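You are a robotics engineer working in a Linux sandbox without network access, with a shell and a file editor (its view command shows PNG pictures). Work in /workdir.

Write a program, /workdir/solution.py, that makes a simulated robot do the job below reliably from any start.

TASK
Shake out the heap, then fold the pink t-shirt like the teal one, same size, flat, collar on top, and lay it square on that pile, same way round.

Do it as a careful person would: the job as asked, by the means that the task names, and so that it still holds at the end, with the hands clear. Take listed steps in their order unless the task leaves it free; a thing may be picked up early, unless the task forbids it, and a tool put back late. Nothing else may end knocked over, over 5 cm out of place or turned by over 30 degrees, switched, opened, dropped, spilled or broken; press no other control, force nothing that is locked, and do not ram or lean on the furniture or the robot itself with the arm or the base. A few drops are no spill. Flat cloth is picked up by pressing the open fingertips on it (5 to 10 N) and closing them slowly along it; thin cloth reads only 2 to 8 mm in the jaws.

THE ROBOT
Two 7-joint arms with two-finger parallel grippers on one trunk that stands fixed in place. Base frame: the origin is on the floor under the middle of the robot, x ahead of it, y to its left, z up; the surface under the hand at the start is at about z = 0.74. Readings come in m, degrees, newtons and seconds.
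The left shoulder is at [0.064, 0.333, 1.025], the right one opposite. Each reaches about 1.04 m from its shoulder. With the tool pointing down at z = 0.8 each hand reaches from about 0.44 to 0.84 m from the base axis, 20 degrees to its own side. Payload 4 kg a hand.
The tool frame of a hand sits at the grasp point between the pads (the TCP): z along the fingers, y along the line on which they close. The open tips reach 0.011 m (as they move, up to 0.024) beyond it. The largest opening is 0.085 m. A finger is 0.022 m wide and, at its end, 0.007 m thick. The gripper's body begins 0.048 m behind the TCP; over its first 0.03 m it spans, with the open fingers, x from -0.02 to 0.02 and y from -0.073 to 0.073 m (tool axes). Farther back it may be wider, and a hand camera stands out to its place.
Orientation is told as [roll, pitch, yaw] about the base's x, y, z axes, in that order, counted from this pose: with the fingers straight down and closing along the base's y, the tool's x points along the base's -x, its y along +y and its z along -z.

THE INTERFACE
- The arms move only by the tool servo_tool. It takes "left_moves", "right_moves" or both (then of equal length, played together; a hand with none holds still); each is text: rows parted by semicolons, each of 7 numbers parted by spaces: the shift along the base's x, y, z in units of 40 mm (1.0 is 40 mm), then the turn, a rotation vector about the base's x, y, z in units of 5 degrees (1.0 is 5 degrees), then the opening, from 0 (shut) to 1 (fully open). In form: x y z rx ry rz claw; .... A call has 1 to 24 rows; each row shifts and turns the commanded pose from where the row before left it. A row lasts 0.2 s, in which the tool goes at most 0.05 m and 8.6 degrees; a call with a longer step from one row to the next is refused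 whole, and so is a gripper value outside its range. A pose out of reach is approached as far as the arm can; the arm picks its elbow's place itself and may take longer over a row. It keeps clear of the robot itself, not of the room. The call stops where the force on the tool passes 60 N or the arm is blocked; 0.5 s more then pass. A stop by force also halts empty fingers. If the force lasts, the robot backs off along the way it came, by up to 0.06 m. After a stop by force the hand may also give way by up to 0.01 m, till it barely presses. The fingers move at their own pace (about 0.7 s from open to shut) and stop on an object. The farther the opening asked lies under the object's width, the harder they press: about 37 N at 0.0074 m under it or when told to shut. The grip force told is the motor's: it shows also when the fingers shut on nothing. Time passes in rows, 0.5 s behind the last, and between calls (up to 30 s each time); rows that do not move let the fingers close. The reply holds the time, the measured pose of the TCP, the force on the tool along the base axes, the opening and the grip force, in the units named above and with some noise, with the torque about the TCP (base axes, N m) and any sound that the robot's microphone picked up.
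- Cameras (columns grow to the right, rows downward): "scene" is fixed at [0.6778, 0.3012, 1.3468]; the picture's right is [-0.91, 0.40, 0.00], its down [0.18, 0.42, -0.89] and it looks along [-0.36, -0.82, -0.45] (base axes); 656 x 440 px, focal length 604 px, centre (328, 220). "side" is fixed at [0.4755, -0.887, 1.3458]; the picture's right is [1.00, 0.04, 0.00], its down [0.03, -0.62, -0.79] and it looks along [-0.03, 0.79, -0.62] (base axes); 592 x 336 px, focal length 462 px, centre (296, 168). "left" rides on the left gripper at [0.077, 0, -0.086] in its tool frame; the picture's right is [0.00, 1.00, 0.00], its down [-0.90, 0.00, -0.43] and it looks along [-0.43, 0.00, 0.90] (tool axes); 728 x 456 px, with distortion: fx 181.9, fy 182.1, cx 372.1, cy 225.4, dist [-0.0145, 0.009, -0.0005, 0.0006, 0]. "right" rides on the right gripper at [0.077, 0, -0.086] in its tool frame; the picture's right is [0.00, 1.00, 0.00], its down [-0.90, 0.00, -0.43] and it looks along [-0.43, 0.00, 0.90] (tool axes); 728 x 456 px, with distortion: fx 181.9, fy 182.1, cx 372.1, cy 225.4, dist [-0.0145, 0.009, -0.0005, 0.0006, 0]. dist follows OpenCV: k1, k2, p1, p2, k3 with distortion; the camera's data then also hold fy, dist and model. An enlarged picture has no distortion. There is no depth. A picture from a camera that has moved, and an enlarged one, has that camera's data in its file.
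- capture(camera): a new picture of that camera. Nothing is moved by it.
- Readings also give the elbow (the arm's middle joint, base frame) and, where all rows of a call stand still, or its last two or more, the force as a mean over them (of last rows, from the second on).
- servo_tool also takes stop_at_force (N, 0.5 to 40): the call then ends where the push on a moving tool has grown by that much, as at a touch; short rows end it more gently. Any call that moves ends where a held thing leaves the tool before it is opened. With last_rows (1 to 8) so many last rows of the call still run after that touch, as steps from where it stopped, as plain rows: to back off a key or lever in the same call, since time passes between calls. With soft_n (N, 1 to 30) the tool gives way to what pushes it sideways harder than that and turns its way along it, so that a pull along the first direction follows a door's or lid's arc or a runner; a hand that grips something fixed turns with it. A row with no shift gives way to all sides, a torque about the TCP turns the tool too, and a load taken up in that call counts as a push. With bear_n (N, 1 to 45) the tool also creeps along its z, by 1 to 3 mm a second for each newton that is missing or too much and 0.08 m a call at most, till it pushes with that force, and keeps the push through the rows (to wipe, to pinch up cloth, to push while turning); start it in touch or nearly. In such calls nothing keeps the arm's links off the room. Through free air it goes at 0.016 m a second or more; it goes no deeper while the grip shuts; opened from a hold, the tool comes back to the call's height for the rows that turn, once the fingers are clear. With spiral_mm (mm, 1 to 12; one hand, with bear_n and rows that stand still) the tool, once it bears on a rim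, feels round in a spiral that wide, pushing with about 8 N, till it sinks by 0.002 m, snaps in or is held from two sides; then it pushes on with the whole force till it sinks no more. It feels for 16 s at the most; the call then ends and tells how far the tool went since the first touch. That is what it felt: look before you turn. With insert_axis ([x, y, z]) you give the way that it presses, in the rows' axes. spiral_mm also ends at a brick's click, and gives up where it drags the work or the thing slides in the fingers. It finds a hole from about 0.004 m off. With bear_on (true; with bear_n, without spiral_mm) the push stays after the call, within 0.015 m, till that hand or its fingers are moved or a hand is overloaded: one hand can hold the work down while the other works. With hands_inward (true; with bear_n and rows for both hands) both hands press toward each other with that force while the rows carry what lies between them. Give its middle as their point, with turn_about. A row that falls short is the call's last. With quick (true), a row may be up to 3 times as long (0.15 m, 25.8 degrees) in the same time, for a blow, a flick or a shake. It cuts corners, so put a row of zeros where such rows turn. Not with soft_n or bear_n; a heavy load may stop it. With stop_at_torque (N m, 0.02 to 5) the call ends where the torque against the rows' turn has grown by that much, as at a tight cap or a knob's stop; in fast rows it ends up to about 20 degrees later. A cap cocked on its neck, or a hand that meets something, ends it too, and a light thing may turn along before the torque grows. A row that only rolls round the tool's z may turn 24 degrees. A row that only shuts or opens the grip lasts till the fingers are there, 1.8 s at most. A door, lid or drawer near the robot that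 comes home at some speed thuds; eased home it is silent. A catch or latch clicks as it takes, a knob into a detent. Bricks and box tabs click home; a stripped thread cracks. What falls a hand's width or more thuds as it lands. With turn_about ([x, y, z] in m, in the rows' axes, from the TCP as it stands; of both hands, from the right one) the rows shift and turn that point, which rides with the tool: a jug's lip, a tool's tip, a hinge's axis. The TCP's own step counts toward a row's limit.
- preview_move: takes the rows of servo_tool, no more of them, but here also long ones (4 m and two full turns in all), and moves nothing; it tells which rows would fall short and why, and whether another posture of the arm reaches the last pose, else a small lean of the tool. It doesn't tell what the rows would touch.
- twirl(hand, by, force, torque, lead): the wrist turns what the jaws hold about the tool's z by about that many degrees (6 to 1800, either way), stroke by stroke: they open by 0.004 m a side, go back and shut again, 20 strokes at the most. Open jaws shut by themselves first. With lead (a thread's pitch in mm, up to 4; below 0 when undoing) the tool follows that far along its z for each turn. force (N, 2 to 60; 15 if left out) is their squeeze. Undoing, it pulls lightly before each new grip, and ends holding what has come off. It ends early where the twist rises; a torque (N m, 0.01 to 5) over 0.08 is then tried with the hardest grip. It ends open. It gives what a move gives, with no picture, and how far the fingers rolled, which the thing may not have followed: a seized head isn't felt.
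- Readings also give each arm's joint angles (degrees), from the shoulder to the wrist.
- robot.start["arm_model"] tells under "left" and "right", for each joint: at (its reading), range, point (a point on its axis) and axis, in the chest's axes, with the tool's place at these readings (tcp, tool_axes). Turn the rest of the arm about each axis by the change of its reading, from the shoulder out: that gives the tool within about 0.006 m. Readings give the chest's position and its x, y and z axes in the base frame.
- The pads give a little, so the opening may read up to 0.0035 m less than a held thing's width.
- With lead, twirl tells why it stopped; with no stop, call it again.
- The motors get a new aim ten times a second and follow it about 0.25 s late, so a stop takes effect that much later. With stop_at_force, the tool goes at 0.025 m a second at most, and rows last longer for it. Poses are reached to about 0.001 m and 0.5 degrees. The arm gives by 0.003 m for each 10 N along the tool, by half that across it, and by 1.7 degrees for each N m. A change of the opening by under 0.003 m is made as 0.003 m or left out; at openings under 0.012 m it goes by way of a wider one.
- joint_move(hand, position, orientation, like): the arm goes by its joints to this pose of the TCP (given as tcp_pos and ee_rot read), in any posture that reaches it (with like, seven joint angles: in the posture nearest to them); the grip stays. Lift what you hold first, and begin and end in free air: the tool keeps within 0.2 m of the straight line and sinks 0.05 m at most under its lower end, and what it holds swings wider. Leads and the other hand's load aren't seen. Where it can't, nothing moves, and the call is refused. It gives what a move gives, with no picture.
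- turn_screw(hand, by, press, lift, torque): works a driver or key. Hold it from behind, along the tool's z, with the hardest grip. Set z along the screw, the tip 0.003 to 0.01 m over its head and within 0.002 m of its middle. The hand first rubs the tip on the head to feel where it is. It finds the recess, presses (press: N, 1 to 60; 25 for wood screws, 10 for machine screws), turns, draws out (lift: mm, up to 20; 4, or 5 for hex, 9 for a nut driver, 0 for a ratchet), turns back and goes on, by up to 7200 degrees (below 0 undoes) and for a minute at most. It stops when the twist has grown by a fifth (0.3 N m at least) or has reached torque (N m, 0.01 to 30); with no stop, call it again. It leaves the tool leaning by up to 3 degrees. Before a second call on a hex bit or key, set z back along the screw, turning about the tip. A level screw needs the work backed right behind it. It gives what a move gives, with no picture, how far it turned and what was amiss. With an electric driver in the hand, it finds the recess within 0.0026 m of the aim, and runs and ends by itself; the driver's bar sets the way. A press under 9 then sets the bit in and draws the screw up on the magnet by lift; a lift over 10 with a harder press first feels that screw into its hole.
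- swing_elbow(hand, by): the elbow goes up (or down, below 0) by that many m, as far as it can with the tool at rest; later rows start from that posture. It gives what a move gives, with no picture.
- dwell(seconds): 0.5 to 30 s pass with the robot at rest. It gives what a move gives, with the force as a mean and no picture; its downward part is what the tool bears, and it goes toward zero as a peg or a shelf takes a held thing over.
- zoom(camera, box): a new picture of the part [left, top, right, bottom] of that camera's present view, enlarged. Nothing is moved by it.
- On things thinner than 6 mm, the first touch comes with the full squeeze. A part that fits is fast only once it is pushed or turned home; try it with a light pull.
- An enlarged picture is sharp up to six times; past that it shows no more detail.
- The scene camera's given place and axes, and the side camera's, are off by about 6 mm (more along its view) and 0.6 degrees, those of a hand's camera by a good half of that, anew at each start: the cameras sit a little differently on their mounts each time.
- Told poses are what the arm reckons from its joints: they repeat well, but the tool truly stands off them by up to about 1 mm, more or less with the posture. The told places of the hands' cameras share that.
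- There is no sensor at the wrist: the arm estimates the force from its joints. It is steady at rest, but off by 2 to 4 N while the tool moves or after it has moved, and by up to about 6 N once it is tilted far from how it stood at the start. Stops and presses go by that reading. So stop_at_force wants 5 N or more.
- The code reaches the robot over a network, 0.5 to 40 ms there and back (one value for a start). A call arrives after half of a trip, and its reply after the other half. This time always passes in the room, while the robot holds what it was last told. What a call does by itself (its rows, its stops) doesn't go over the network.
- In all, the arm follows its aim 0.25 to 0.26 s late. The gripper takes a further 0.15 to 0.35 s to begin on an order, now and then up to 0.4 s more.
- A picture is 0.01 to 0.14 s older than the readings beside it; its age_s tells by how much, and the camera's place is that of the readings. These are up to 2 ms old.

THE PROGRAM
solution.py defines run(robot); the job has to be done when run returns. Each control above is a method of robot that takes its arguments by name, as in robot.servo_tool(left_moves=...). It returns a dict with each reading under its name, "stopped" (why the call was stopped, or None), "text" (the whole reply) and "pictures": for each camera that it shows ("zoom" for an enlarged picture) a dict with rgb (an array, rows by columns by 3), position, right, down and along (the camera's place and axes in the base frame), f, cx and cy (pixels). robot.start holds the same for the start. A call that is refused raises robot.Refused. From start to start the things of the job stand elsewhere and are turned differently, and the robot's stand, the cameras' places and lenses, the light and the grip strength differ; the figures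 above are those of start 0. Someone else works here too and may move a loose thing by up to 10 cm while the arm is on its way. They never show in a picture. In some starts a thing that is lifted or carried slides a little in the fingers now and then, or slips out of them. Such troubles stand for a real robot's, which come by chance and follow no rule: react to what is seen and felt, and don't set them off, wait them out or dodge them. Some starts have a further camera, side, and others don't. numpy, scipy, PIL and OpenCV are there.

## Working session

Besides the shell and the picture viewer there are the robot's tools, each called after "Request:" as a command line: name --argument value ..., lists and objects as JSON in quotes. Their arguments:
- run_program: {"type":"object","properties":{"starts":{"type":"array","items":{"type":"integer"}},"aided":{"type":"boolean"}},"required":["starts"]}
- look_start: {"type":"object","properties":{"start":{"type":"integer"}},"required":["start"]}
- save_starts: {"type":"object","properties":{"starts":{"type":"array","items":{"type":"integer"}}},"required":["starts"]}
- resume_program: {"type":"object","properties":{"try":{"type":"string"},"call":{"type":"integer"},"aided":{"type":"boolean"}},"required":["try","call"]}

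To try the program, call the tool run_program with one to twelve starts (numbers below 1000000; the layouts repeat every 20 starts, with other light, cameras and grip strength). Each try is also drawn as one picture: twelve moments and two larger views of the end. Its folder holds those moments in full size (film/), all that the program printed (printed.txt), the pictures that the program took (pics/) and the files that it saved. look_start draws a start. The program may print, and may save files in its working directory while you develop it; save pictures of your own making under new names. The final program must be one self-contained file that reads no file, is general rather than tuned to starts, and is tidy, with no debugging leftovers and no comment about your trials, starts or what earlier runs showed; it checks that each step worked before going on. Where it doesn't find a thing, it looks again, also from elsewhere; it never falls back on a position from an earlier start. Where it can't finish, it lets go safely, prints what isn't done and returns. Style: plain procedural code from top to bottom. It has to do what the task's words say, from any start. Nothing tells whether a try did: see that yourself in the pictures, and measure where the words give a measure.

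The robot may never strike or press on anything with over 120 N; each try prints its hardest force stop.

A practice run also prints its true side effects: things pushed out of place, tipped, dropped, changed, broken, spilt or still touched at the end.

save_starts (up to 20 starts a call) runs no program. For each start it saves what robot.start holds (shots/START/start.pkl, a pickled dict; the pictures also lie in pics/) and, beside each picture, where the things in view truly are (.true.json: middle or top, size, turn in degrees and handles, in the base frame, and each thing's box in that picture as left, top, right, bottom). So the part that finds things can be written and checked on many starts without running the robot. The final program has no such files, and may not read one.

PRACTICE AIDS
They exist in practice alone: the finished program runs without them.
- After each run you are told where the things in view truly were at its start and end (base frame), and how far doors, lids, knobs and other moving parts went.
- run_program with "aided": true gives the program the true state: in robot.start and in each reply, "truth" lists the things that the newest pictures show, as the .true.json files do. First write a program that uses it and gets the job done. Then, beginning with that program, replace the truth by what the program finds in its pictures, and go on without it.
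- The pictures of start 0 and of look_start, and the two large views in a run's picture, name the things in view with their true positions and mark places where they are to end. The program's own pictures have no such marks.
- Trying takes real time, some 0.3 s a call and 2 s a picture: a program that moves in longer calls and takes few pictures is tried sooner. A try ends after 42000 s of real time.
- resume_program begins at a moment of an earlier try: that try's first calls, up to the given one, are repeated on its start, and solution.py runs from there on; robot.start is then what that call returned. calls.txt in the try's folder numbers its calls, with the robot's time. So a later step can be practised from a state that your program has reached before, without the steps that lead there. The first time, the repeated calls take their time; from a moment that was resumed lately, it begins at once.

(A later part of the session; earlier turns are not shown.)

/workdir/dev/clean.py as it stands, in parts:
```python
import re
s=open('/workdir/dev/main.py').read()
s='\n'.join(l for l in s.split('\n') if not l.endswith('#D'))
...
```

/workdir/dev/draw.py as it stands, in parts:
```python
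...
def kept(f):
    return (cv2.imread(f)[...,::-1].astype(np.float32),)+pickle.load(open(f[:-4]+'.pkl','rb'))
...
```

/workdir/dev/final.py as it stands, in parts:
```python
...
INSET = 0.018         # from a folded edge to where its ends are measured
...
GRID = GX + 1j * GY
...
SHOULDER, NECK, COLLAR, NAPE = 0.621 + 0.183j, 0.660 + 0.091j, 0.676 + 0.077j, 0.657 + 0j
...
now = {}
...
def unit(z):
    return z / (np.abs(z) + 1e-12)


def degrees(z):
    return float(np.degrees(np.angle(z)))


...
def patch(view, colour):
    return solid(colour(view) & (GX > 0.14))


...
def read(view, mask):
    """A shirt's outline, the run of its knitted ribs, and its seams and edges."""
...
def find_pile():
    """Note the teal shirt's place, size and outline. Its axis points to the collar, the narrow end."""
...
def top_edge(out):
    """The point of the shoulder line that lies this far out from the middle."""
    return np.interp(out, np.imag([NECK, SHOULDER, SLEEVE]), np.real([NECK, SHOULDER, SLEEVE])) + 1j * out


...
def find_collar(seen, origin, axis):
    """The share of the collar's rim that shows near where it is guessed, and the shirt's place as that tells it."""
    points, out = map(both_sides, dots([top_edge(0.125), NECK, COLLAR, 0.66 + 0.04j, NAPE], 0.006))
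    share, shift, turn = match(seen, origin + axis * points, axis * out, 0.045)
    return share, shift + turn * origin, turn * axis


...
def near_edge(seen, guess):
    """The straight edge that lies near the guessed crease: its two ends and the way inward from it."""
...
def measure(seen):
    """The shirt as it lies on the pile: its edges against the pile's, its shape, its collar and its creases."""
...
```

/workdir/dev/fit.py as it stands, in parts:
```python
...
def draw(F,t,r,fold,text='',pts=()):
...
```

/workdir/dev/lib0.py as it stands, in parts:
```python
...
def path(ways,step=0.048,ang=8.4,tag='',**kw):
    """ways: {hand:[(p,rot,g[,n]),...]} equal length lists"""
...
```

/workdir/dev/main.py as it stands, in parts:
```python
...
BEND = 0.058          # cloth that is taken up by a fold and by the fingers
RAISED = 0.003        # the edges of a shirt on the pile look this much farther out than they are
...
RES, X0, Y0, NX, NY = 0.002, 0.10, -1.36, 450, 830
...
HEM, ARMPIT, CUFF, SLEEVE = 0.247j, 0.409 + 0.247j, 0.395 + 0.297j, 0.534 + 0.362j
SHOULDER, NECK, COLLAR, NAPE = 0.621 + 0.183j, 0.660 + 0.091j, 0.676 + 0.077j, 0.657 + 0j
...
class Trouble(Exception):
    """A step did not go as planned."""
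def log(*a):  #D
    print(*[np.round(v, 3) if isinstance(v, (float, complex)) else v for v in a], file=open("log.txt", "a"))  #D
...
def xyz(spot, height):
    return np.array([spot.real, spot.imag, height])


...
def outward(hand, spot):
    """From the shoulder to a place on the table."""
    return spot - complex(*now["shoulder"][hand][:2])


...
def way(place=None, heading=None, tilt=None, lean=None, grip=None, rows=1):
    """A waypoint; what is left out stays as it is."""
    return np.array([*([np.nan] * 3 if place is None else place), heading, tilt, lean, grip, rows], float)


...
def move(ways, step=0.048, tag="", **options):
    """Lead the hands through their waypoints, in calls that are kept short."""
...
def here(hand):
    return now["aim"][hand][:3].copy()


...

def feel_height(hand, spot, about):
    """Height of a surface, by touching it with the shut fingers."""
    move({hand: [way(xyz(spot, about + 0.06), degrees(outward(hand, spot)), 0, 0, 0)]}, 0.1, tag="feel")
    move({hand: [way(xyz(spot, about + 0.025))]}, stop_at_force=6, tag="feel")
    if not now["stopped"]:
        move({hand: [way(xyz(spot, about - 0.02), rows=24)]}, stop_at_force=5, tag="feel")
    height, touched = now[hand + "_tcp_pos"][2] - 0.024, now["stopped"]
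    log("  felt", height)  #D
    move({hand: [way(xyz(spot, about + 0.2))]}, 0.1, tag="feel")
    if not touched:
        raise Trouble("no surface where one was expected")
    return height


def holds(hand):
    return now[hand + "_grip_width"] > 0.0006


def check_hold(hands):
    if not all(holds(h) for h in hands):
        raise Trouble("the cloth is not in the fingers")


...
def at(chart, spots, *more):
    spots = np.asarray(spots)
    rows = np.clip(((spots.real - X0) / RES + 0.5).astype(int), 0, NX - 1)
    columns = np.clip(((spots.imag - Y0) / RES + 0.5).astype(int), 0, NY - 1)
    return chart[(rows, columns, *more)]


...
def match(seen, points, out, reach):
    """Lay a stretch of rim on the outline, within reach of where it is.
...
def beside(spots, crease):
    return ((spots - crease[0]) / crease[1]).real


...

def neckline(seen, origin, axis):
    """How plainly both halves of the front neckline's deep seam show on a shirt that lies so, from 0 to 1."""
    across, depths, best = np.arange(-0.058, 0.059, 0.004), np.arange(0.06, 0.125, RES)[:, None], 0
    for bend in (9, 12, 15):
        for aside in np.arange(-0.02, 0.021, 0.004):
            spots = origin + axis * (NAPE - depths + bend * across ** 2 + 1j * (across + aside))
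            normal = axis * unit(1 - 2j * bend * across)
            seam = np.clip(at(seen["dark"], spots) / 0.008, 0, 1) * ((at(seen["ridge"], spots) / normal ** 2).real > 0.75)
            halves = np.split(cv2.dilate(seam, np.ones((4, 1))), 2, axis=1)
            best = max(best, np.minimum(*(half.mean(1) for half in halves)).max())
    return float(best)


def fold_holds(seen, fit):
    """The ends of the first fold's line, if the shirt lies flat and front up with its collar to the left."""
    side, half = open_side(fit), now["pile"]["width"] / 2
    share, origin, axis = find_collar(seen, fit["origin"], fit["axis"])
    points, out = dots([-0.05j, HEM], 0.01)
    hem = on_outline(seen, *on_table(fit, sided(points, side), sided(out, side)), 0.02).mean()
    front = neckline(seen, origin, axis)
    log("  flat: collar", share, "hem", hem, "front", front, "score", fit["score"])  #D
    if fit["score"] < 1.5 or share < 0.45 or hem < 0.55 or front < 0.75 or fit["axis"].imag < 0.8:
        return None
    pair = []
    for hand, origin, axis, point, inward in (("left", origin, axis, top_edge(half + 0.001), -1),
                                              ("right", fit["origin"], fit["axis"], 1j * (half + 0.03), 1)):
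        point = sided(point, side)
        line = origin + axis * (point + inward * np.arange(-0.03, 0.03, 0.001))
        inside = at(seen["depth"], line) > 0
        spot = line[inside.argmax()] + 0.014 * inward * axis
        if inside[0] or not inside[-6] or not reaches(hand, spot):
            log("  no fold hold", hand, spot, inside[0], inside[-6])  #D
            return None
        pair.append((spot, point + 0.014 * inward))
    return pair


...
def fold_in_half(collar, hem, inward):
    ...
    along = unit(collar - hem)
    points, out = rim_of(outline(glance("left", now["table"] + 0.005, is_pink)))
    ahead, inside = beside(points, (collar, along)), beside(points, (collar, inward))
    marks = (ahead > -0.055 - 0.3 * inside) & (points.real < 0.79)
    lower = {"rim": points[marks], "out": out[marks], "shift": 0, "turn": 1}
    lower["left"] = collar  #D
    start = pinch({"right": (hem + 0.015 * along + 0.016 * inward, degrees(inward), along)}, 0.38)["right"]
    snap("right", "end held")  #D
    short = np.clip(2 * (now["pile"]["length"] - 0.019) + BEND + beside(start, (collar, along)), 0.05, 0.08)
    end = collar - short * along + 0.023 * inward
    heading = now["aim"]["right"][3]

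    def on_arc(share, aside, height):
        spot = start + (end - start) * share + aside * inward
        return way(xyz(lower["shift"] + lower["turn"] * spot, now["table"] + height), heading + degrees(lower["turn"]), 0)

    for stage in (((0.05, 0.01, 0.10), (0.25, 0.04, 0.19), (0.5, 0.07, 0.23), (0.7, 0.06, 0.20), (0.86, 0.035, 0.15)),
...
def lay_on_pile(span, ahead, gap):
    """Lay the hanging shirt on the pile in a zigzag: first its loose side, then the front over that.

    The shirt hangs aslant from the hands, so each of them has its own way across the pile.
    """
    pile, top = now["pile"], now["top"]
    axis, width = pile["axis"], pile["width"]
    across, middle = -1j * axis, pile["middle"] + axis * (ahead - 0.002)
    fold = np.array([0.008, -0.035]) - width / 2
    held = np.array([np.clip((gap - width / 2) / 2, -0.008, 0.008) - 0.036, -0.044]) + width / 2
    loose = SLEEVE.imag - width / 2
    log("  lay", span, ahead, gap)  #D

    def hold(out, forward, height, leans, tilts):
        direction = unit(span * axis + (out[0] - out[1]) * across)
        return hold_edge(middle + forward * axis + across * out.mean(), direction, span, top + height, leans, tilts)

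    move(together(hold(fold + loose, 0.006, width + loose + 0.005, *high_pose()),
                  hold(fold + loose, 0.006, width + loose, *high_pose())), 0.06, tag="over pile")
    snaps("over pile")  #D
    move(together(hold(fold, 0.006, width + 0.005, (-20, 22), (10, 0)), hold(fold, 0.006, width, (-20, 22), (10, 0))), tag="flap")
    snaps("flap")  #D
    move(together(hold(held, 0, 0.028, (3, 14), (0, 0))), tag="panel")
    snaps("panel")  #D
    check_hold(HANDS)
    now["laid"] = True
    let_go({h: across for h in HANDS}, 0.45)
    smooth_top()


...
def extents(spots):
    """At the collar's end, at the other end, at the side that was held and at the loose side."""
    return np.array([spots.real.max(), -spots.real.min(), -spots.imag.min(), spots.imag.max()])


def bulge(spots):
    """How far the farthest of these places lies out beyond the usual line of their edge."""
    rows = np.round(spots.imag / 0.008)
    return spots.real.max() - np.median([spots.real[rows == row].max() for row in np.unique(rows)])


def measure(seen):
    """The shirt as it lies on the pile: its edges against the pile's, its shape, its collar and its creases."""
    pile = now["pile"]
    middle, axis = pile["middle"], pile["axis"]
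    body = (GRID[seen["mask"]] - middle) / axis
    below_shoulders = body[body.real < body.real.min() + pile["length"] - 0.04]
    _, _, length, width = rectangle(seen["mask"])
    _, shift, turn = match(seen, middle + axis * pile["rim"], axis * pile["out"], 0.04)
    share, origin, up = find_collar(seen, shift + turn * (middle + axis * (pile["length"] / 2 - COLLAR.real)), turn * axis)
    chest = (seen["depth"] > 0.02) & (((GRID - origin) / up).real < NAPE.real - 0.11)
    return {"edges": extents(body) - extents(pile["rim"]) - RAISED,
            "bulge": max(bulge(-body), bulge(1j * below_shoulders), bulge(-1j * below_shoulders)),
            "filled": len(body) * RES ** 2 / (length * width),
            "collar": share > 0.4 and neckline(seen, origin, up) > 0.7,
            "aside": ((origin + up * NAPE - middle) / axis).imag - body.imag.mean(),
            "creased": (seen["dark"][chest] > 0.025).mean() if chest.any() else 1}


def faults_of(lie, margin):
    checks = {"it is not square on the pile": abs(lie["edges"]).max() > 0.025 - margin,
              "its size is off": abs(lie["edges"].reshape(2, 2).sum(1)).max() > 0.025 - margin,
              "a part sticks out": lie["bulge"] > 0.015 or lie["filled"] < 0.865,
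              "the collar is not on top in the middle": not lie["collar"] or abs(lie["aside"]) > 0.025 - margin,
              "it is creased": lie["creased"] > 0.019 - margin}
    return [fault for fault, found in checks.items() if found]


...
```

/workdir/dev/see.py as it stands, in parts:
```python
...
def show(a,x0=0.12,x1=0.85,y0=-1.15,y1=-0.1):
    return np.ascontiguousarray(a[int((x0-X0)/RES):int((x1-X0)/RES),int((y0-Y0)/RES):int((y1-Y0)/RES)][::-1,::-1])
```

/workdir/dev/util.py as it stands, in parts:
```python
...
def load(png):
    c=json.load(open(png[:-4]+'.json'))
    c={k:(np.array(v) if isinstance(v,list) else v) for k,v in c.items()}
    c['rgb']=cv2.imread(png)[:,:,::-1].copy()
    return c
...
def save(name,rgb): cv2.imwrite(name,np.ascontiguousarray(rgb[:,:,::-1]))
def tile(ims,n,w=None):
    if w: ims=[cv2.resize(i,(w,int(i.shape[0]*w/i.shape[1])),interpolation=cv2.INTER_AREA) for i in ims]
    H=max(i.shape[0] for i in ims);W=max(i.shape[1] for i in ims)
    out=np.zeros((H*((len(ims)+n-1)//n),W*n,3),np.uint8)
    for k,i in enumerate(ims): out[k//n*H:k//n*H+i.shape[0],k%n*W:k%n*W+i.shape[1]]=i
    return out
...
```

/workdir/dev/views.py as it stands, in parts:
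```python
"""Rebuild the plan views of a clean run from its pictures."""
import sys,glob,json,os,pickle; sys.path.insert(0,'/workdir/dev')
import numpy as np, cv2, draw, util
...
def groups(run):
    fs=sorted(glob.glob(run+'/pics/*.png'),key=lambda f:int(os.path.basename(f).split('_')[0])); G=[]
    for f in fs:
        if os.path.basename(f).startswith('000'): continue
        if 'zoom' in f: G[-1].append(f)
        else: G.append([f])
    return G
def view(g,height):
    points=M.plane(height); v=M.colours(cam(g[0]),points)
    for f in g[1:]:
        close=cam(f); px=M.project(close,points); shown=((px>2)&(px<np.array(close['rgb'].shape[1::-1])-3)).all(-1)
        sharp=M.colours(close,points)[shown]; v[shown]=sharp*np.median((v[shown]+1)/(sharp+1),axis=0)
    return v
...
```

View /workdir/view/a.png

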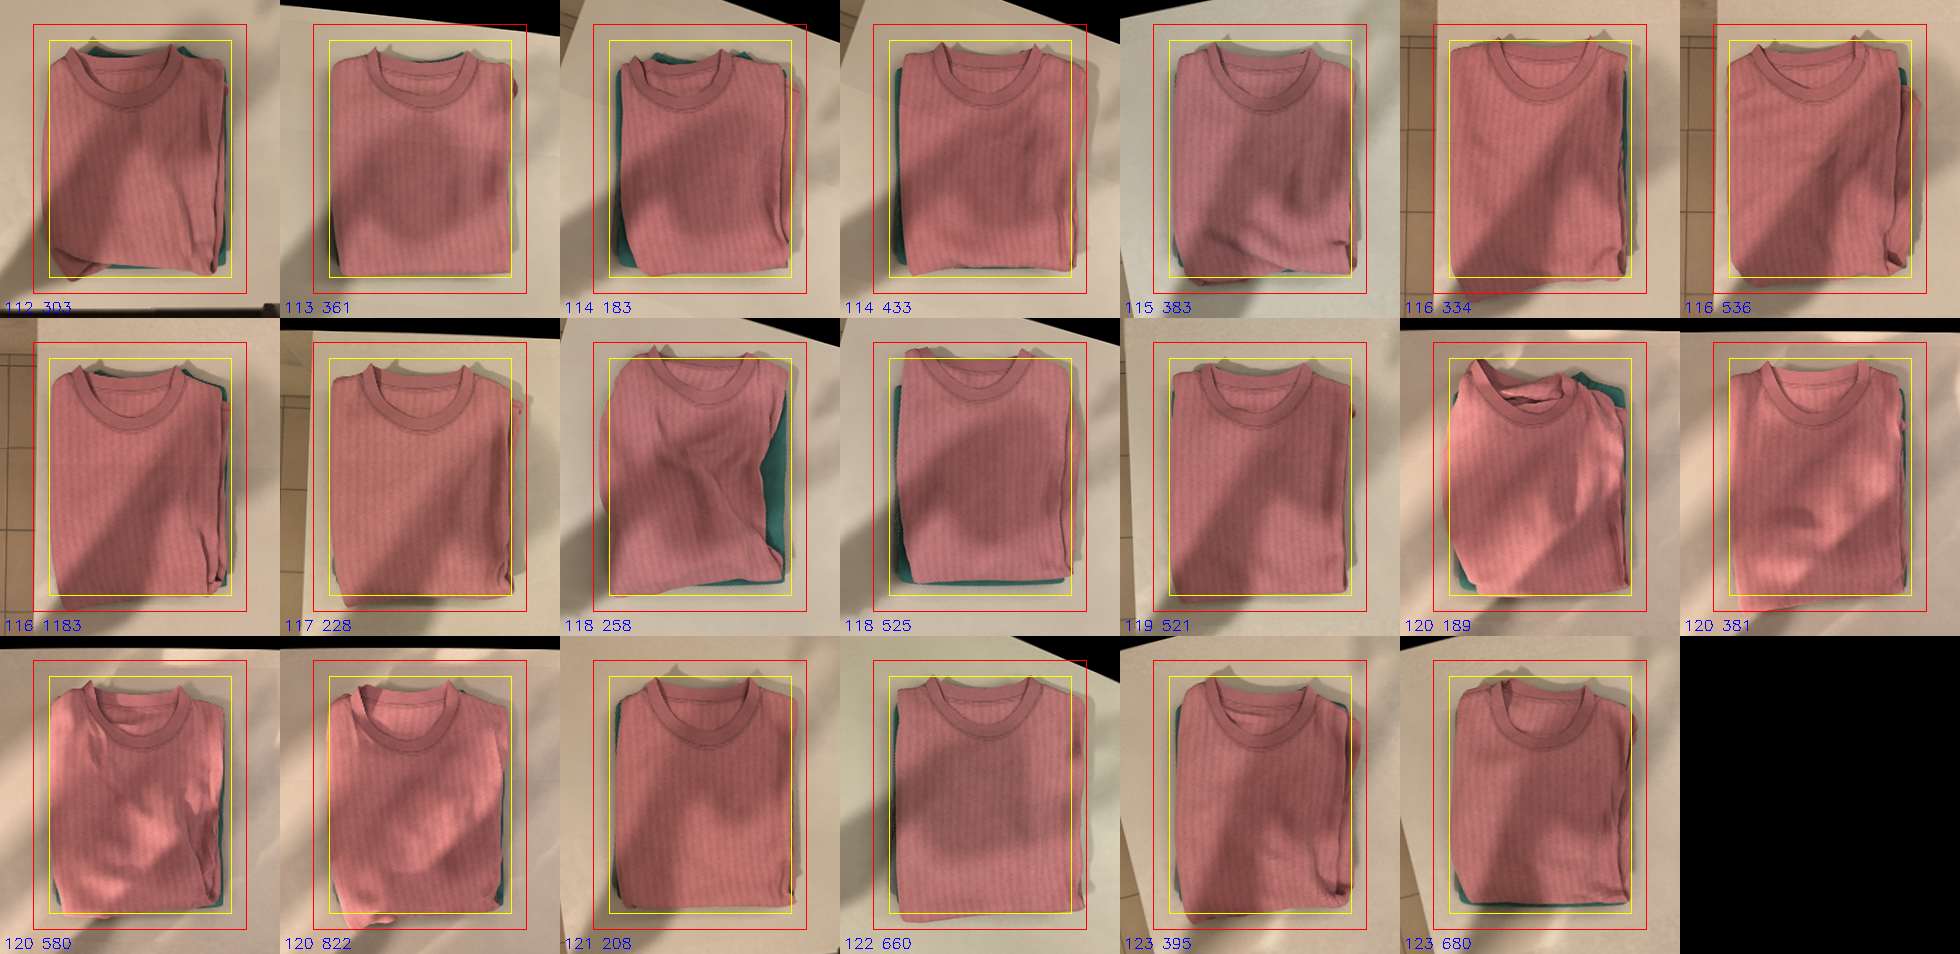

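```bash
cd /workdir; cat > dev/slant.py <<'E'
import sys,glob,os,pickle,re; sys.path.insert(0,'/workdir/dev')
import numpy as np, cv2, draw, views, util
import final as M
from final import *
M.now.update(table=0.74,top=0.779)
S=[]
def pile_from(v):
    M.plan_view=lambda *a,**k: v; M.find_pile(); return dict(M.now['pile'])
for r in sorted(glob.glob('runs/024_*')):
    fs=sorted(glob.glob(r+'/v*result.png'))
    if fs: S.append((r[-2:],pile_from(draw.kept(sorted(glob.glob(r+'/v*pile.png'))[1])[0]),draw.kept(sorted(glob.glob(r+'/v*lift.png'))[-1])[0].astype(np.uint8),[draw.kept(f)[0].astype(np.uint8) for f in fs]))
for r in sorted(glob.glob('runs/025_*')):
    G=views.groups(r); P=[g for g in G if len(g)==2 and 'left' in g[0]][1]; pile=pile_from(views.view(P,0.763)); lift=None; k=0
    for g in G:
        if len(g)==5 and 'right' in g[0]: lift=g; new=True
        if len(g)==5 and 'left' in g[0]:
            if new: S.append((r[-3:]+'abcd'[k],pile,np.clip(views.view(lift,0.745),0,255).astype(np.uint8),[])); k+=1; new=False
            S[-1][3].append(np.clip(views.view(g,0.785),0,255).astype(np.uint8))
pickle.dump(S,open('/tmp/pairs.pkl','wb')); print(len(S))
E
python3 dev/slant.py; cat > dev/slant2.py <<'E'
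import sys,pickle; sys.path.insert(0,'/workdir/dev')
import numpy as np, cv2, draw, util
import final as M
from final import *
rows=[]; ims=[]
for name,pile,lift,res in pickle.load(open('/tmp/pairs.pkl','rb')):
    M.now['pile']=pile; v=lift.astype(np.float32); seen=read(v,patch(v,is_pink)); sp=GRID[seen['mask']]
    x0=np.percentile(sp.real,1)
    (left,right),inward=near_edge(seen,(x0+0.015+1j*sp.imag.mean(),1+0j)); along=unit(left-right)
    loc=(sp-right)/inward
    xs=np.arange(0.02,0.11,0.006); e=[loc.imag[abs(loc.real-x)<0.003].min() for x in xs]; fs=np.polyfit(xs,e,1)[0]
    due=pile['width']/2-0.012
    share,origin,axis=find_collar(seen,left+due*inward-top_edge(due-INSET).real*along,along); tips=(origin+axis*COLLAR.real-left)/along
    length=abs(left+tips.real*along-right)
    v=res[0].astype(np.float32); s2=read(v,patch(v,is_pink)); body=(GRID[s2['mask']]-pile['middle'])/pile['axis']; m=measure(s2)
    ys=np.arange(-0.1,0.1,0.006); ne=np.array([body.real[abs(body.imag-y)<0.003].min() for y in ys]); ns=np.polyfit(ys,ne,1)[0]
    ribs=degrees(np.sqrt(seen['ribs'][(seen['depth']>0.015)&(abs(GRID-right-0.05*inward-0.06*along)<0.04)].mean()/along**2))
    row=[np.degrees(fs),degrees(axis/along),ribs,1000*abs(tips.imag),1000*length,1000*pile['middle'].real,degrees(pile['axis']),np.degrees(ns),*(1000*m['edges']),1000*m['aside']]
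    print(f'{name:5s}',' '.join(f'{x:6.1f}' for x in row),[round(1000*measure(read(q.astype(np.float32),patch(q.astype(np.float32),is_pink)))['creased']) for q in res] if name[:3]=='120' else '')
    if name not in('67','112a','118a','120a'): rows.append(row)
    im=draw.show(lift,0.2,0.86,-0.86,-0.1).copy(); cv2.putText(im,f'{name} {np.degrees(ns):.1f}',(3,im.shape[0]-6),0,0.7,(255,255,0),2); ims.append((ns,im))
R=np.array(rows); names='fold collar ribs gap len px pax | slant far near held loose aside'.replace('| ','').split()
print(names); print('mean',R.mean(0).round(1)); print('sd',R.std(0).round(1))
C=np.corrcoef(R.T)
for j in range(7,12): print(names[j],dict(zip(names[:7],C[j,:7].round(2).tolist())))
pickle.dump(R,open('/tmp/R.pkl','wb'))
util.save('/workdir/view/a.png',util.tile([i for _,i in sorted(ims,key=lambda t:t[0])],7,280))
E
python3 dev/slant2.py
```

```text
31
60      -4.5   -1.6   -8.3  131.9  345.8  560.0    1.6   -5.0   -5.1   25.5   -8.9   11.7  -14.7 
61      -5.3    3.6   -6.9  144.9  353.2  503.4   -7.8   -2.7   17.4   -1.1   16.5   -2.3   13.5 
63      -7.3    2.1  -12.8  130.9  350.3  525.3  -13.7   -2.8   -4.4    5.6   -5.1   -1.9   -3.9 
64      -3.1    0.1   -9.3  138.1  341.8  493.6   19.7   -2.3  -10.9    3.0   19.7   -4.3   -4.0 
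65      -4.6    1.4    1.5  135.0  349.4  520.4    8.1   -1.2   -0.5    3.8   27.3   -3.0    2.7 
66      -3.8    0.4   -4.2  140.0  351.7  487.0   -1.6   -6.5   -5.2   16.5   18.6   -5.4   14.2 
67      -5.3   -1.6   -7.7  147.5  341.2  423.9   -3.2  -14.3  -48.4   44.8    5.9   46.4  -35.0 
68      -6.2    1.4   -6.1  133.9  356.3  485.9    6.3   -3.9    5.4    5.6    3.4  -16.5   15.0 
69      -4.7   -0.1  -10.3  152.5  356.3  551.2  -12.7    5.4   22.9  -11.1   16.8    1.8  -10.2 
70      -2.1    1.3   -1.8  136.2  357.4  538.3   13.5   -1.3    5.6   -1.1    6.9   10.1    2.7 
71      -6.8   -4.2   -6.0  143.1  354.5  484.1   12.9   -5.1   10.5   12.7   13.8   -9.5   16.1 
112a    -4.8   -3.0   -7.4  142.8  337.4  455.1    0.8    0.8   -2.7    6.6   -5.8   11.3   17.5 
113a   -10.2   -0.1   -7.4  139.0  346.4  580.4    6.3   -1.4   -3.4    1.4    5.4   -0.1    1.3 
114a    -5.3    5.3   -9.5  146.8  343.2  558.0   20.5   -1.4   -4.7    1.2    9.9  -12.3   41.8 
114b   -64.8    1.0    1.8  154.6  338.5  558.0   20.5   -1.2    6.8   -1.1   20.2  -10.7    1.0 
115a    -5.5    2.1  -11.2  139.4  348.0  539.6  -10.4   -7.3    2.5   12.0    2.5   -2.1   -0.3 
116a    -9.4   -2.1  -23.0  126.2  369.5  503.9    2.4   -8.7   14.6   35.5   -5.2    1.0  -17.5 
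116b   -65.8   -3.3    2.1  144.3  346.5  503.9    2.4   -3.6   13.7   12.1   15.7    3.8   14.3 
116c    -9.0    0.4   -9.2  137.7  353.2  503.9    2.4   -4.2   -0.2   21.3   -1.0    0.7    9.9 
117a    -4.6    2.3  -10.6  137.2  354.6  575.0    2.4   -2.0   -2.8   15.5   14.4   -0.9    5.1 
118a   -11.0   -3.0  -13.6  138.2  347.4  543.0   17.9   -5.7   27.4    2.7   -5.3   19.8  -26.5 
118b    -7.5   -4.6  -16.7  158.2  340.3  543.0   17.9    0.9   25.4  -17.4   10.8   -8.5    8.8 
119a   -11.1   -0.1  -12.0  139.3  350.1  509.6   -0.8   -3.1   -1.1   10.7    9.1    0.1   -1.9 
120a    -5.1    1.0  -11.2  139.4  348.1  563.6    0.4   -1.0   12.3    2.5   -3.0   11.8   28.7 [15, 12, 10]
120b    -5.3    1.1  -12.7  126.0  358.6  563.6    0.4   -7.1    9.1   27.9   -7.3   -0.2    2.7 [2, 2]
120c    -7.2   -1.0   -9.2  138.5  345.5  563.6    0.4   -5.1    4.1    6.3  -11.0    0.1    3.1 [27, 23, 21]
120d    -6.8   -4.6   -1.5  151.9  348.6  563.6    0.4   -6.5    5.2   26.0   -3.0    3.9    7.0 [3]
121a    -6.4   -1.7   -4.9  135.4  348.9  497.2   -7.3   -0.8    2.4   -4.0    5.4   -5.3    3.2 
122a    -6.0    3.2  -13.4  139.9  353.1  550.5   23.8   -3.6    9.4    8.2   11.5   -6.0    7.9 
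123a    -5.5    2.1   -8.9  128.5  344.4  523.0  -13.5   -6.0    9.1   16.7   12.3   -5.2    1.8 
123b    -6.5    1.9  -14.0  141.6  328.8  523.0  -13.5    0.7    4.5  -13.7    6.6    2.1  -14.0 
['fold', 'collar', 'ribs', 'gap', 'len', 'px', 'pax', 'slant', 'far', 'near', 'held', 'loose', 'aside']
mean [-10.6   0.2  -8.3 139.7 349.4 530.    3.   -3.2   4.8   8.1   7.6  -2.2   3.9]
sd [15.6  2.4  5.6  8.   7.6 29.4 11.1  3.   8.7 12.5  9.8  6.1 11.6]
slant {'fold': -0.05, 'collar': 0.12, 'ribs': 0.11, 'gap': 0.53, 'len': -0.36, 'px': 0.16, 'pax': 0.07}
far {'fold': -0.19, 'collar': -0.32, 'ribs': -0.18, 'gap': 0.38, 'len': 0.21, 'px': -0.02, 'pax': -0.07}
near {'fold': 0.04, 'collar': -0.16, 'ribs': -0.1, 'gap': -0.55, 'len': 0.53, 'px': -0.02, 'pax': -0.08}
held {'fold': -0.25, 'collar': 0.18, 'ribs': 0.42, 'gap': 0.41, 'len': -0.21, 'px': -0.27, 'pax': 0.28}
loose {'fold': 0.07, 'collar': -0.22, 'ribs': 0.0, 'gap': -0.21, 'len': 0.11, 'px': 0.28, 'pax': -0.34}
```

View /workdir/view/a.png

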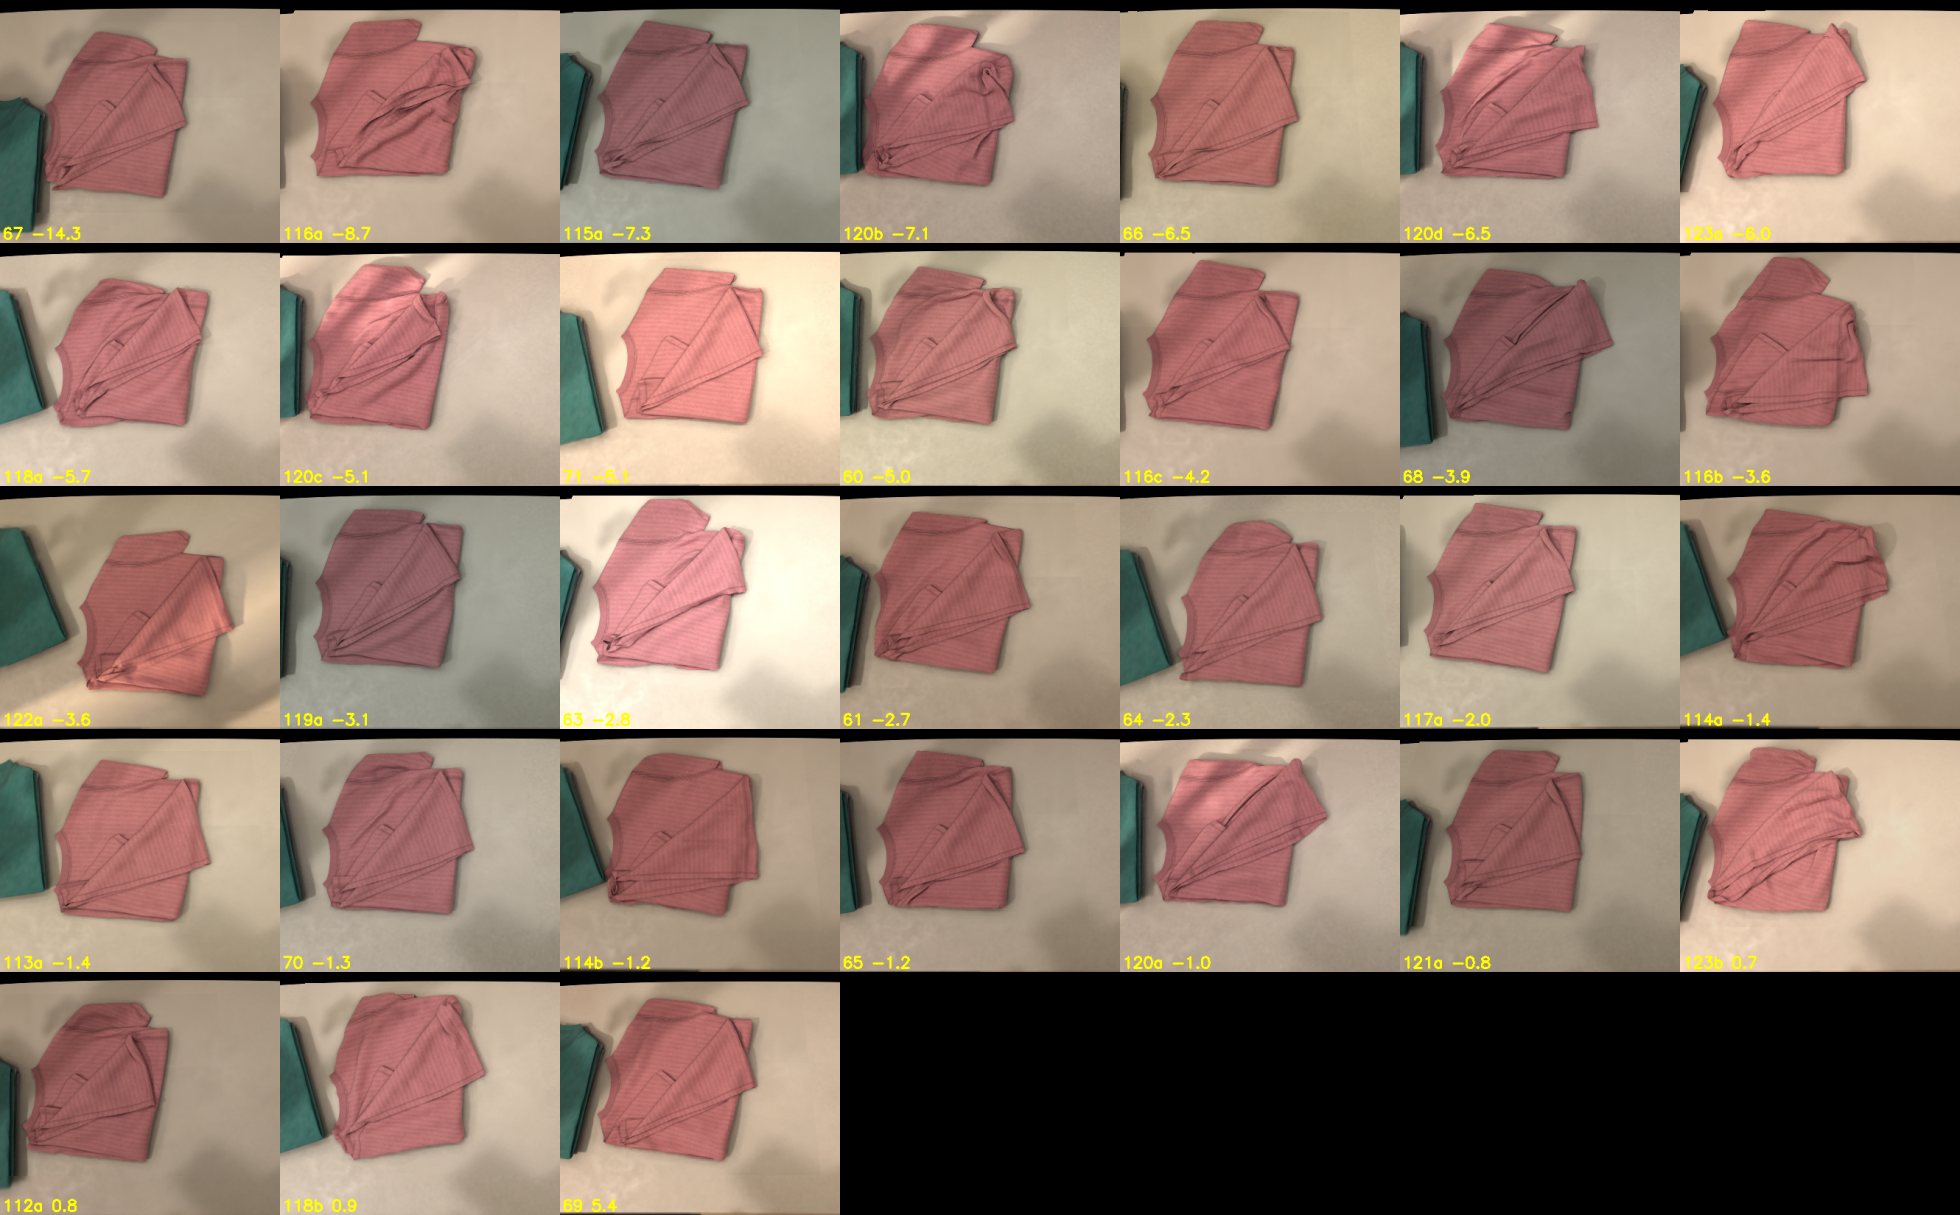

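```bash
cd /workdir; python3 - <<'E'
import sys,glob,os,pickle; sys.path.insert(0,'/workdir/dev')
import views,numpy as np
for r in sorted(glob.glob('runs/025_*')):
    G=views.groups(r); t0=os.path.getmtime(G[0][0]); s=''
    for g in G:
        if len(g)==5: s+=(' R' if 'left' in g[0] else ' l')+f'{(os.path.getmtime(g[0])-t0)/1000:.1f}'
    print(r[-3:],s)
R=pickle.load(open('/tmp/R.pkl','rb')); X=np.c_[np.ones(len(R)),R[:,3]-140,R[:,4]-350]
for j,n in zip(range(7,12),'slant far near held loose'.split()):
    b=np.linalg.lstsq(X,R[:,j],rcond=None)[0]; print(n,b.round(2),(R[:,j]-X@b).std().round(1))
E
python3 - <<'E'
s=open('/workdir/dev/main.py').read()
def rep(a,b):
    global s
    assert s.count(a)==1,(a,s.count(a))
    s=s.replace(a,b)
a=s.index("def feel_height("); b=s.index("def holds(hand):")
s=s[:a]+'''def feel_height(hand, spot, about):
    """Height of a surface, by a light touch of the shut fingers that a firmer push confirms."""
    move({hand: [way(xyz(spot, about + 0.06), degrees(outward(hand, spot)), 0, 0, 0)]}, 0.1, tag="feel")
    move({hand: [way(xyz(spot, about + 0.025))]}, stop_at_force=6, tag="feel")
    height = None
    for _ in range(6):
        move({hand: [way(here(hand) - [0, 0, 0.0225], rows=12)]}, stop_at_force=5, tag="feel")
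        if now["stopped"]:
            touch = now[hand + "_tcp_pos"][2]
            move({hand: [way(here(hand) - [0, 0, 0.016], rows=8)]}, stop_at_force=10, tag="feel")
            if now["stopped"]:
                height = min(touch, now[hand + "_tcp_pos"][2] + 0.001) - 0.024
        if height is not None or here(hand)[2] < about - 0.015:
            break
    log("  felt", height)  #D
    move({hand: [way(xyz(spot, about + 0.2))]}, 0.1, tag="feel")
    if height is None:
        raise Trouble("no surface where one was expected")
    return height


'''+s[b:]
rep("np.clip(2 * (now[\"pile\"][\"length\"] - 0.019) + BEND + beside(start, (collar, along)), 0.05, 0.08)",
    "np.clip(2 * (now[\"pile\"][\"length\"] - 0.022) + BEND + beside(start, (collar, along)), 0.05, 0.074)")
rep('''    The shirt hangs aslant from the hands, so each of them has its own way across the pile.
''','''    The shirt hangs aslant from the hands, so each of them has its own way across the pile.
    The wider the collar's gap from the held edge, the farther the loose side hangs toward the collar's end.
''')
rep('''    loose = SLEEVE.imag - width / 2
''','''    loose = SLEEVE.imag - width / 2
    lead = np.clip(0.009 + 0.6 * (width / 2 - gap), 0, 0.017)
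''')
s=s.replace("hold(fold + loose, 0.006,","hold(fold + loose, lead,").replace("hold(fold, 0.006,","hold(fold, lead,")
a=s.index("def neckline("); b=s.index("def fold_holds(")
s=s[:a]+'''def neckline(seen, origin, axis, reach):
    """How plainly both halves of the front neckline's deep seam show, from 0 to 1, and how far aside it lies."""
    across, depths = np.arange(-0.058, 0.059, 0.004), np.arange(0.06, 0.125, RES)[:, None]
    asides = np.arange(-reach, reach + 0.001, 0.004)
    shares = np.zeros(len(asides))
    for bend in (9, 12, 15):
        for k, aside in enumerate(asides):
            spots = origin + axis * (NAPE - depths + bend * across ** 2 + 1j * (across + aside))
            normal = axis * unit(1 - 2j * bend * across)
            seam = np.clip(at(seen["dark"], spots) / 0.008, 0, 1) * ((at(seen["ridge"], spots) / normal ** 2).real > 0.75)
            halves = np.split(cv2.dilate(seam, np.ones((4, 1))), 2, axis=1)
            shares[k] = max(shares[k], np.minimum(*(half.mean(1) for half in halves)).max())
    return shares.max(), asides[shares >= 0.9 * shares.max()].mean()


'''+s[b:]
rep("front = neckline(seen, origin, axis)","front, _ = neckline(seen, origin, axis, 0.02)")
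a=s.index("    _, shift, turn = match(seen, middle + axis * pile[\"rim\"], axis * pile[\"out\"], 0.04)"); b=s.index("def faults_of(")
s=s[:a]+'''    origin = middle + axis * (pile["length"] / 2 - COLLAR.real + 1j * body.imag.mean())
    front, aside = neckline(seen, origin, axis, 0.04)
    chest = (seen["depth"] > 0.02) & (((GRID - origin) / axis).real < NAPE.real - 0.12)
    return {"edges": extents(body) - extents(pile["rim"]) - RAISED,
            "bulge": max(bulge(-body), bulge(1j * below_shoulders), bulge(-1j * below_shoulders)),
            "filled": len(body) * RES ** 2 / (length * width),
            "collar": front > 0.7 and find_collar(seen, origin, axis)[0] > 0.4,
            "front": (front, find_collar(seen, origin, axis)[0]),  #D
            "aside": aside,
            "creased": (seen["dark"][chest] > 0.025).mean() if chest.any() else 1}


'''+s[b:]
open('/workdir/dev/main.py','w').write(s)
E
cat > dev/j5.py <<'E'
import sys,pickle; sys.path.insert(0,'/workdir/dev')
import numpy as np
import main as M, final as F
M.log=lambda *a:None
I=lambda a:' '.join(f'{1000*x:4.0f}' for x in np.atleast_1d(a))
for name,pile,lift,res in pickle.load(open('/tmp/pairs.pkl','rb')):
    M.now['pile']=F.now['pile']=pile
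    for v in (res[0],res[-1])[:len(res)]:
        v=v.astype(np.float32); s=M.read(v,M.patch(v,M.is_pink)); m=M.measure(s); o=F.measure(s)
        print(f'{name:5s}',I(m['edges']),'| b',I(m['bulge']),'f',I(m['filled']),'front',I(m['front']),'aside',I([m['aside'],o['aside']]),'cr',I([m['creased'],o['creased']]))
E
python3 dev/j5.py
```

```text
112  l0.0 l0.0 l0.0 l0.0 l0.0 l0.0 l0.0 l0.0 l0.0 R0.0 R0.0 R0.0
113  l0.0 l0.0 l0.0 l0.0 l0.0 l0.0 l0.0 l0.0 l0.0 l0.0 l0.0 R0.0
114  l0.0 l0.0 l0.0 l0.0 l0.0 R0.0 R0.0 R0.0 l0.0 l0.0 l0.0 l0.0 l0.0 l0.0 l0.0 R0.0
115  l0.0 l0.0 l0.0 l0.0 l0.0 l0.0 l0.0 l0.0 l0.0 l0.0 l0.0 l0.0 R0.0 R0.0
116  l0.0 l0.0 l0.0 l0.0 l0.0 l0.0 l0.0 l0.0 l0.0 l0.0 R0.0 l0.0 l0.0 l0.0 l0.0 l0.0 l0.0 l0.0 l0.0 R0.0 R0.0 R0.0 l0.0 l0.0 l0.0 l0.0 l0.0 l0.0 l0.0 l0.0 l0.0 l0.0 l0.0 l0.0 l0.0 l0.0 l0.0 l0.0 l0.0 l0.0 l0.0 l0.0 l0.0 l0.0 l0.0 l0.0 l0.0 l0.0 l0.0 l0.0 R0.0 R0.0 R0.0
117  l0.0 l0.0 l0.0 l0.0 l0.0 l0.0 R0.0
118  l0.0 l0.0 l0.0 l0.0 l0.0 l0.0 l0.0 R0.0 l0.0 l0.0 l0.0 l0.0 l0.0 l0.0 l0.0 l0.0 l0.0 l0.0 R0.0 R0.0
119  l0.0 l0.0 l0.0 l0.0 l0.0 l0.0 l0.0 l0.0 l0.0 l0.0 l0.0 l0.0 l0.0 l0.0 l0.0 l0.0 l0.0 l0.0 l0.0 R0.0 R0.0
120  l0.0 l0.0 l0.0 l0.0 l0.0 R0.0 R0.0 R0.0 l0.0 l0.0 l0.0 l0.0 l0.0 l0.0 R0.0 R0.0 l0.0 l0.0 l0.0 l0.0 l0.0 l0.0 R0.0 R0.0 R0.0 l0.0 l0.0 l0.0 l0.0 l0.0 l0.0 l0.0 l0.0 R0.0
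121  l0.0 l0.0 l0.0 l0.0 l0.0 l0.0 R0.0
122  l0.0 l0.0 l0.0 l0.0 l0.0 l0.0 l0.0 l0.0 l0.0 l0.0 l0.0 l0.0 l0.0 l0.0 l0.0 l0.0 l0.0 l0.0 R0.0
123  l0.0 l0.0 l0.0 l0.0 l0.0 l0.0 l0.0 l0.0 l0.0 l0.0 l0.0 l0.0 l0.0 l0.0 R0.0 R0.0 R0.0 l0.0 l0.0 l0.0 l0.0 l0.0 l0.0 l0.0 l0.0 l0.0 R0.0
slant [-3.16  0.17 -0.06] 2.5
far [5.32 0.62 0.52] 7.2
near [ 8.21 -0.63  0.6 ] 9.6
held [ 7.74  0.49 -0.05] 8.9
loose [-2.22 -0.15  0.02] 6.0
60      -5   25   -9   12 | b   22 f  883 front 1000  876 aside  -16  -15 cr    2    2
60     -15   26  -10    6 | b   15 f  906 front 1000  769 aside  -20   -8 cr    5    5
61      17   -1   16   -2 | b   10 f  907 front 1000  588 aside   12   13 cr   16   14
61      15    1   16   -8 | b    9 f  913 front 1000  596 aside    6    5 cr   10   10
63      -4    6   -5   -2 | b   13 f  890 front  984  723 aside  -12   -4 cr    8    9
63      -8   12   -5   -6 | b   13 f  899 front 1000  753 aside  -20   -5 cr    9    8
64     -11    3   20   -4 | b   24 f  876 front 1000  556 aside    8   -4 cr    0    1
64     -12    6   21  -10 | b   24 f  878 front 1000  561 aside    4  -13 cr    3    3
65      -0    4   27   -3 | b   22 f  877 front 1000  763 aside   -0    3 cr   12   12
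65      -4    7   29  -10 | b   19 f  892 front 1000  743 aside   -8    2 cr    0    0
66      -5   16   19   -5 | b   17 f  880 front 1000  789 aside   12   14 cr    2    1
66      -5   18   17  -12 | b   14 f  895 front 1000  792 aside    6   11 cr    1    1
67     -48   45    6   46 | b   45 f  802 front  373  533 aside   -3  -35 cr   66   70
67     -50   44    4   46 | b   47 f  801 front  341  533 aside  -26  -36 cr   75   81
68       5    6    3  -16 | b   14 f  875 front 1000  733 aside    2   15 cr    7    7
68      -3    6    2  -18 | b   11 f  890 front 1000  721 aside    4   19 cr   11   11
69      23  -11   17    2 | b   19 f  914 front  328  563 aside   17  -10 cr    4    6
69      24   -5   18   -5 | b   17 f  914 front  365  591 aside  -24   -9 cr    0    1
70       6   -1    7   10 | b   17 f  890 front 1000  866 aside   -8    3 cr    1    2
70       0    5    7    4 | b   14 f  897 front 1000  796 aside   -8   -1 cr    1    2
71      10   13   14  -10 | b   13 f  873 front 1000  746 aside   18   16 cr    1    3
71       4   14   19  -17 | b   12 f  895 front 1000  778 aside   10   10 cr    1    1
112a    -3    7   -6   11 | b   18 f  870 front 1000  818 aside   12   17 cr   19   20
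112a    -3    7   -4   11 | b   18 f  865 front 1000  814 aside   12   16 cr   20   21
113a    -3    1    5   -0 | b   13 f  898 front  933  703 aside  -10    1 cr    1    1
114a    -5    1   10  -12 | b   10 f  883 front 1000  622 aside   40   42 cr   17   17
114a    -4    3   11  -18 | b   10 f  878 front  933  680 aside   26   44 cr   10   10
114b     7   -1   20  -11 | b   15 f  884 front 1000  776 aside    4    1 cr    9    9
115a     3   12    3   -2 | b   17 f  889 front 1000  804 aside   -6   -0 cr   10   10
115a     1   12    7   -8 | b   11 f  903 front 1000  804 aside  -10   -4 cr    3    3
116a    15   36   -5    1 | b   28 f  894 front 1000  781 aside  -14  -17 cr    3    3
116b    14   12   16    4 | b   17 f  864 front 1000  841 aside    6   14 cr   27   27
116b    13   15   23   -9 | b   13 f  874 front 1000  823 aside   -8    4 cr    1    1
116c    -0   21   -1    1 | b   19 f  878 front 1000  805 aside    6   10 cr   12   12
116c    -1   24    3  -10 | b   14 f  889 front 1000  876 aside   -8   -3 cr   15   15
117a    -3   15   14   -1 | b   14 f  884 front 1000  844 aside   -0    5 cr    8    8
118a    27    3   -5   20 | b   28 f  815 front  466  704 aside   -8  -27 cr   13   14
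118b    25  -17   11   -8 | b    9 f  899 front  322  646 aside  -30    9 cr   17   16
118b    28  -17   10  -12 | b    9 f  897 front  347  653 aside    8    4 cr   12   10
119a    -1   11    9    0 | b   18 f  884 front 1000  776 aside   -4   -2 cr    4    4
119a    -1   13   17   -8 | b   16 f  894 front 1000  834 aside   -8   -6 cr    2    2
120a    12    3   -3   12 | b    9 f  844 front 1000  516 aside    6   29 cr   15   15
120a     8    4    3    2 | b    9 f  856 front 1000  541 aside  -10   18 cr   11   10
120b     9   28   -7   -0 | b   22 f  898 front 1000  812 aside    2    3 cr    2    2
120b    10   30   -5   -7 | b   19 f  902 front 1000  785 aside   -8   -4 cr    2    2
120c     4    6  -11    0 | b   10 f  901 front 1000  772 aside  -12    3 cr   28   27
120c     2    8   -3   -6 | b   13 f  892 front 1000  681 aside  -32  -11 cr   22   21
120d     5   26   -3    4 | b   25 f  858 front 1000  665 aside   12    7 cr    4    3
121a     2   -4    5   -5 | b    7 f  923 front 1000  882 aside   -2    3 cr    5    6
122a     9    8   12   -6 | b   12 f  912 front 1000  801 aside   -0    8 cr    1    1
123a     9   17   12   -5 | b   21 f  856 front 1000  776 aside    4    2 cr   17   17
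123a     9   18   19  -12 | b   20 f  856 front 1000  832 aside  -16   -7 cr    1    1
123b     4  -14    7    2 | b   13 f  915 front  997  620 aside   -0  -14 cr    9    8
```

```bash
cd /workdir; python3 - <<'E'
s=open('/workdir/dev/main.py').read(); o=open('/workdir/dev/main_r8.py').read()
for x,y in (("def neckline(","def fold_holds("),("def measure(","def faults_of(")):
    s=s[:s.index(x)]+o[o.index(x):o.index(y)]+s[s.index(y):]
s=s.replace("front, _ = neckline(seen, origin, axis, 0.02)","front = neckline(seen, origin, axis)")
open('/workdir/dev/main.py','w').write(s)
E
cat > dev/seq.py <<'E'
import sys,glob,os; sys.path.insert(0,'/workdir/dev')
import views,draw,util,numpy as np,cv2
ims=[]; n,W=int(sys.argv[1]),int(sys.argv[2])
for a in sys.argv[3:]:
    r,lo,hi=(a.split(':')+['0','9999'])[:3]
    for g in views.groups(r):
        k=int(os.path.basename(g[0]).split('_')[0])
        if len(g)>1 and 'right' in g[0] and int(lo)<=k<=int(hi):
            im=draw.show(np.clip(views.view(g,0.745),0,255).astype(np.uint8),0.14,0.86,-1.15,-0.1).copy()
            im=cv2.resize(im,(W,int(W*im.shape[0]/im.shape[1])),interpolation=cv2.INTER_AREA); cv2.putText(im,f"{r[-3:]} {k} {'h' if len(g)==2 else ''}",(3,im.shape[0]-5),0,0.5,(255,255,0),1); ims.append(im)
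util.save('/workdir/view/a.png',util.tile(ims,n))
E
python3 dev/seq.py 8 245 runs/025_start119 runs/025_start122 runs/025_start116:570:1200
```

```text
(no output)
```

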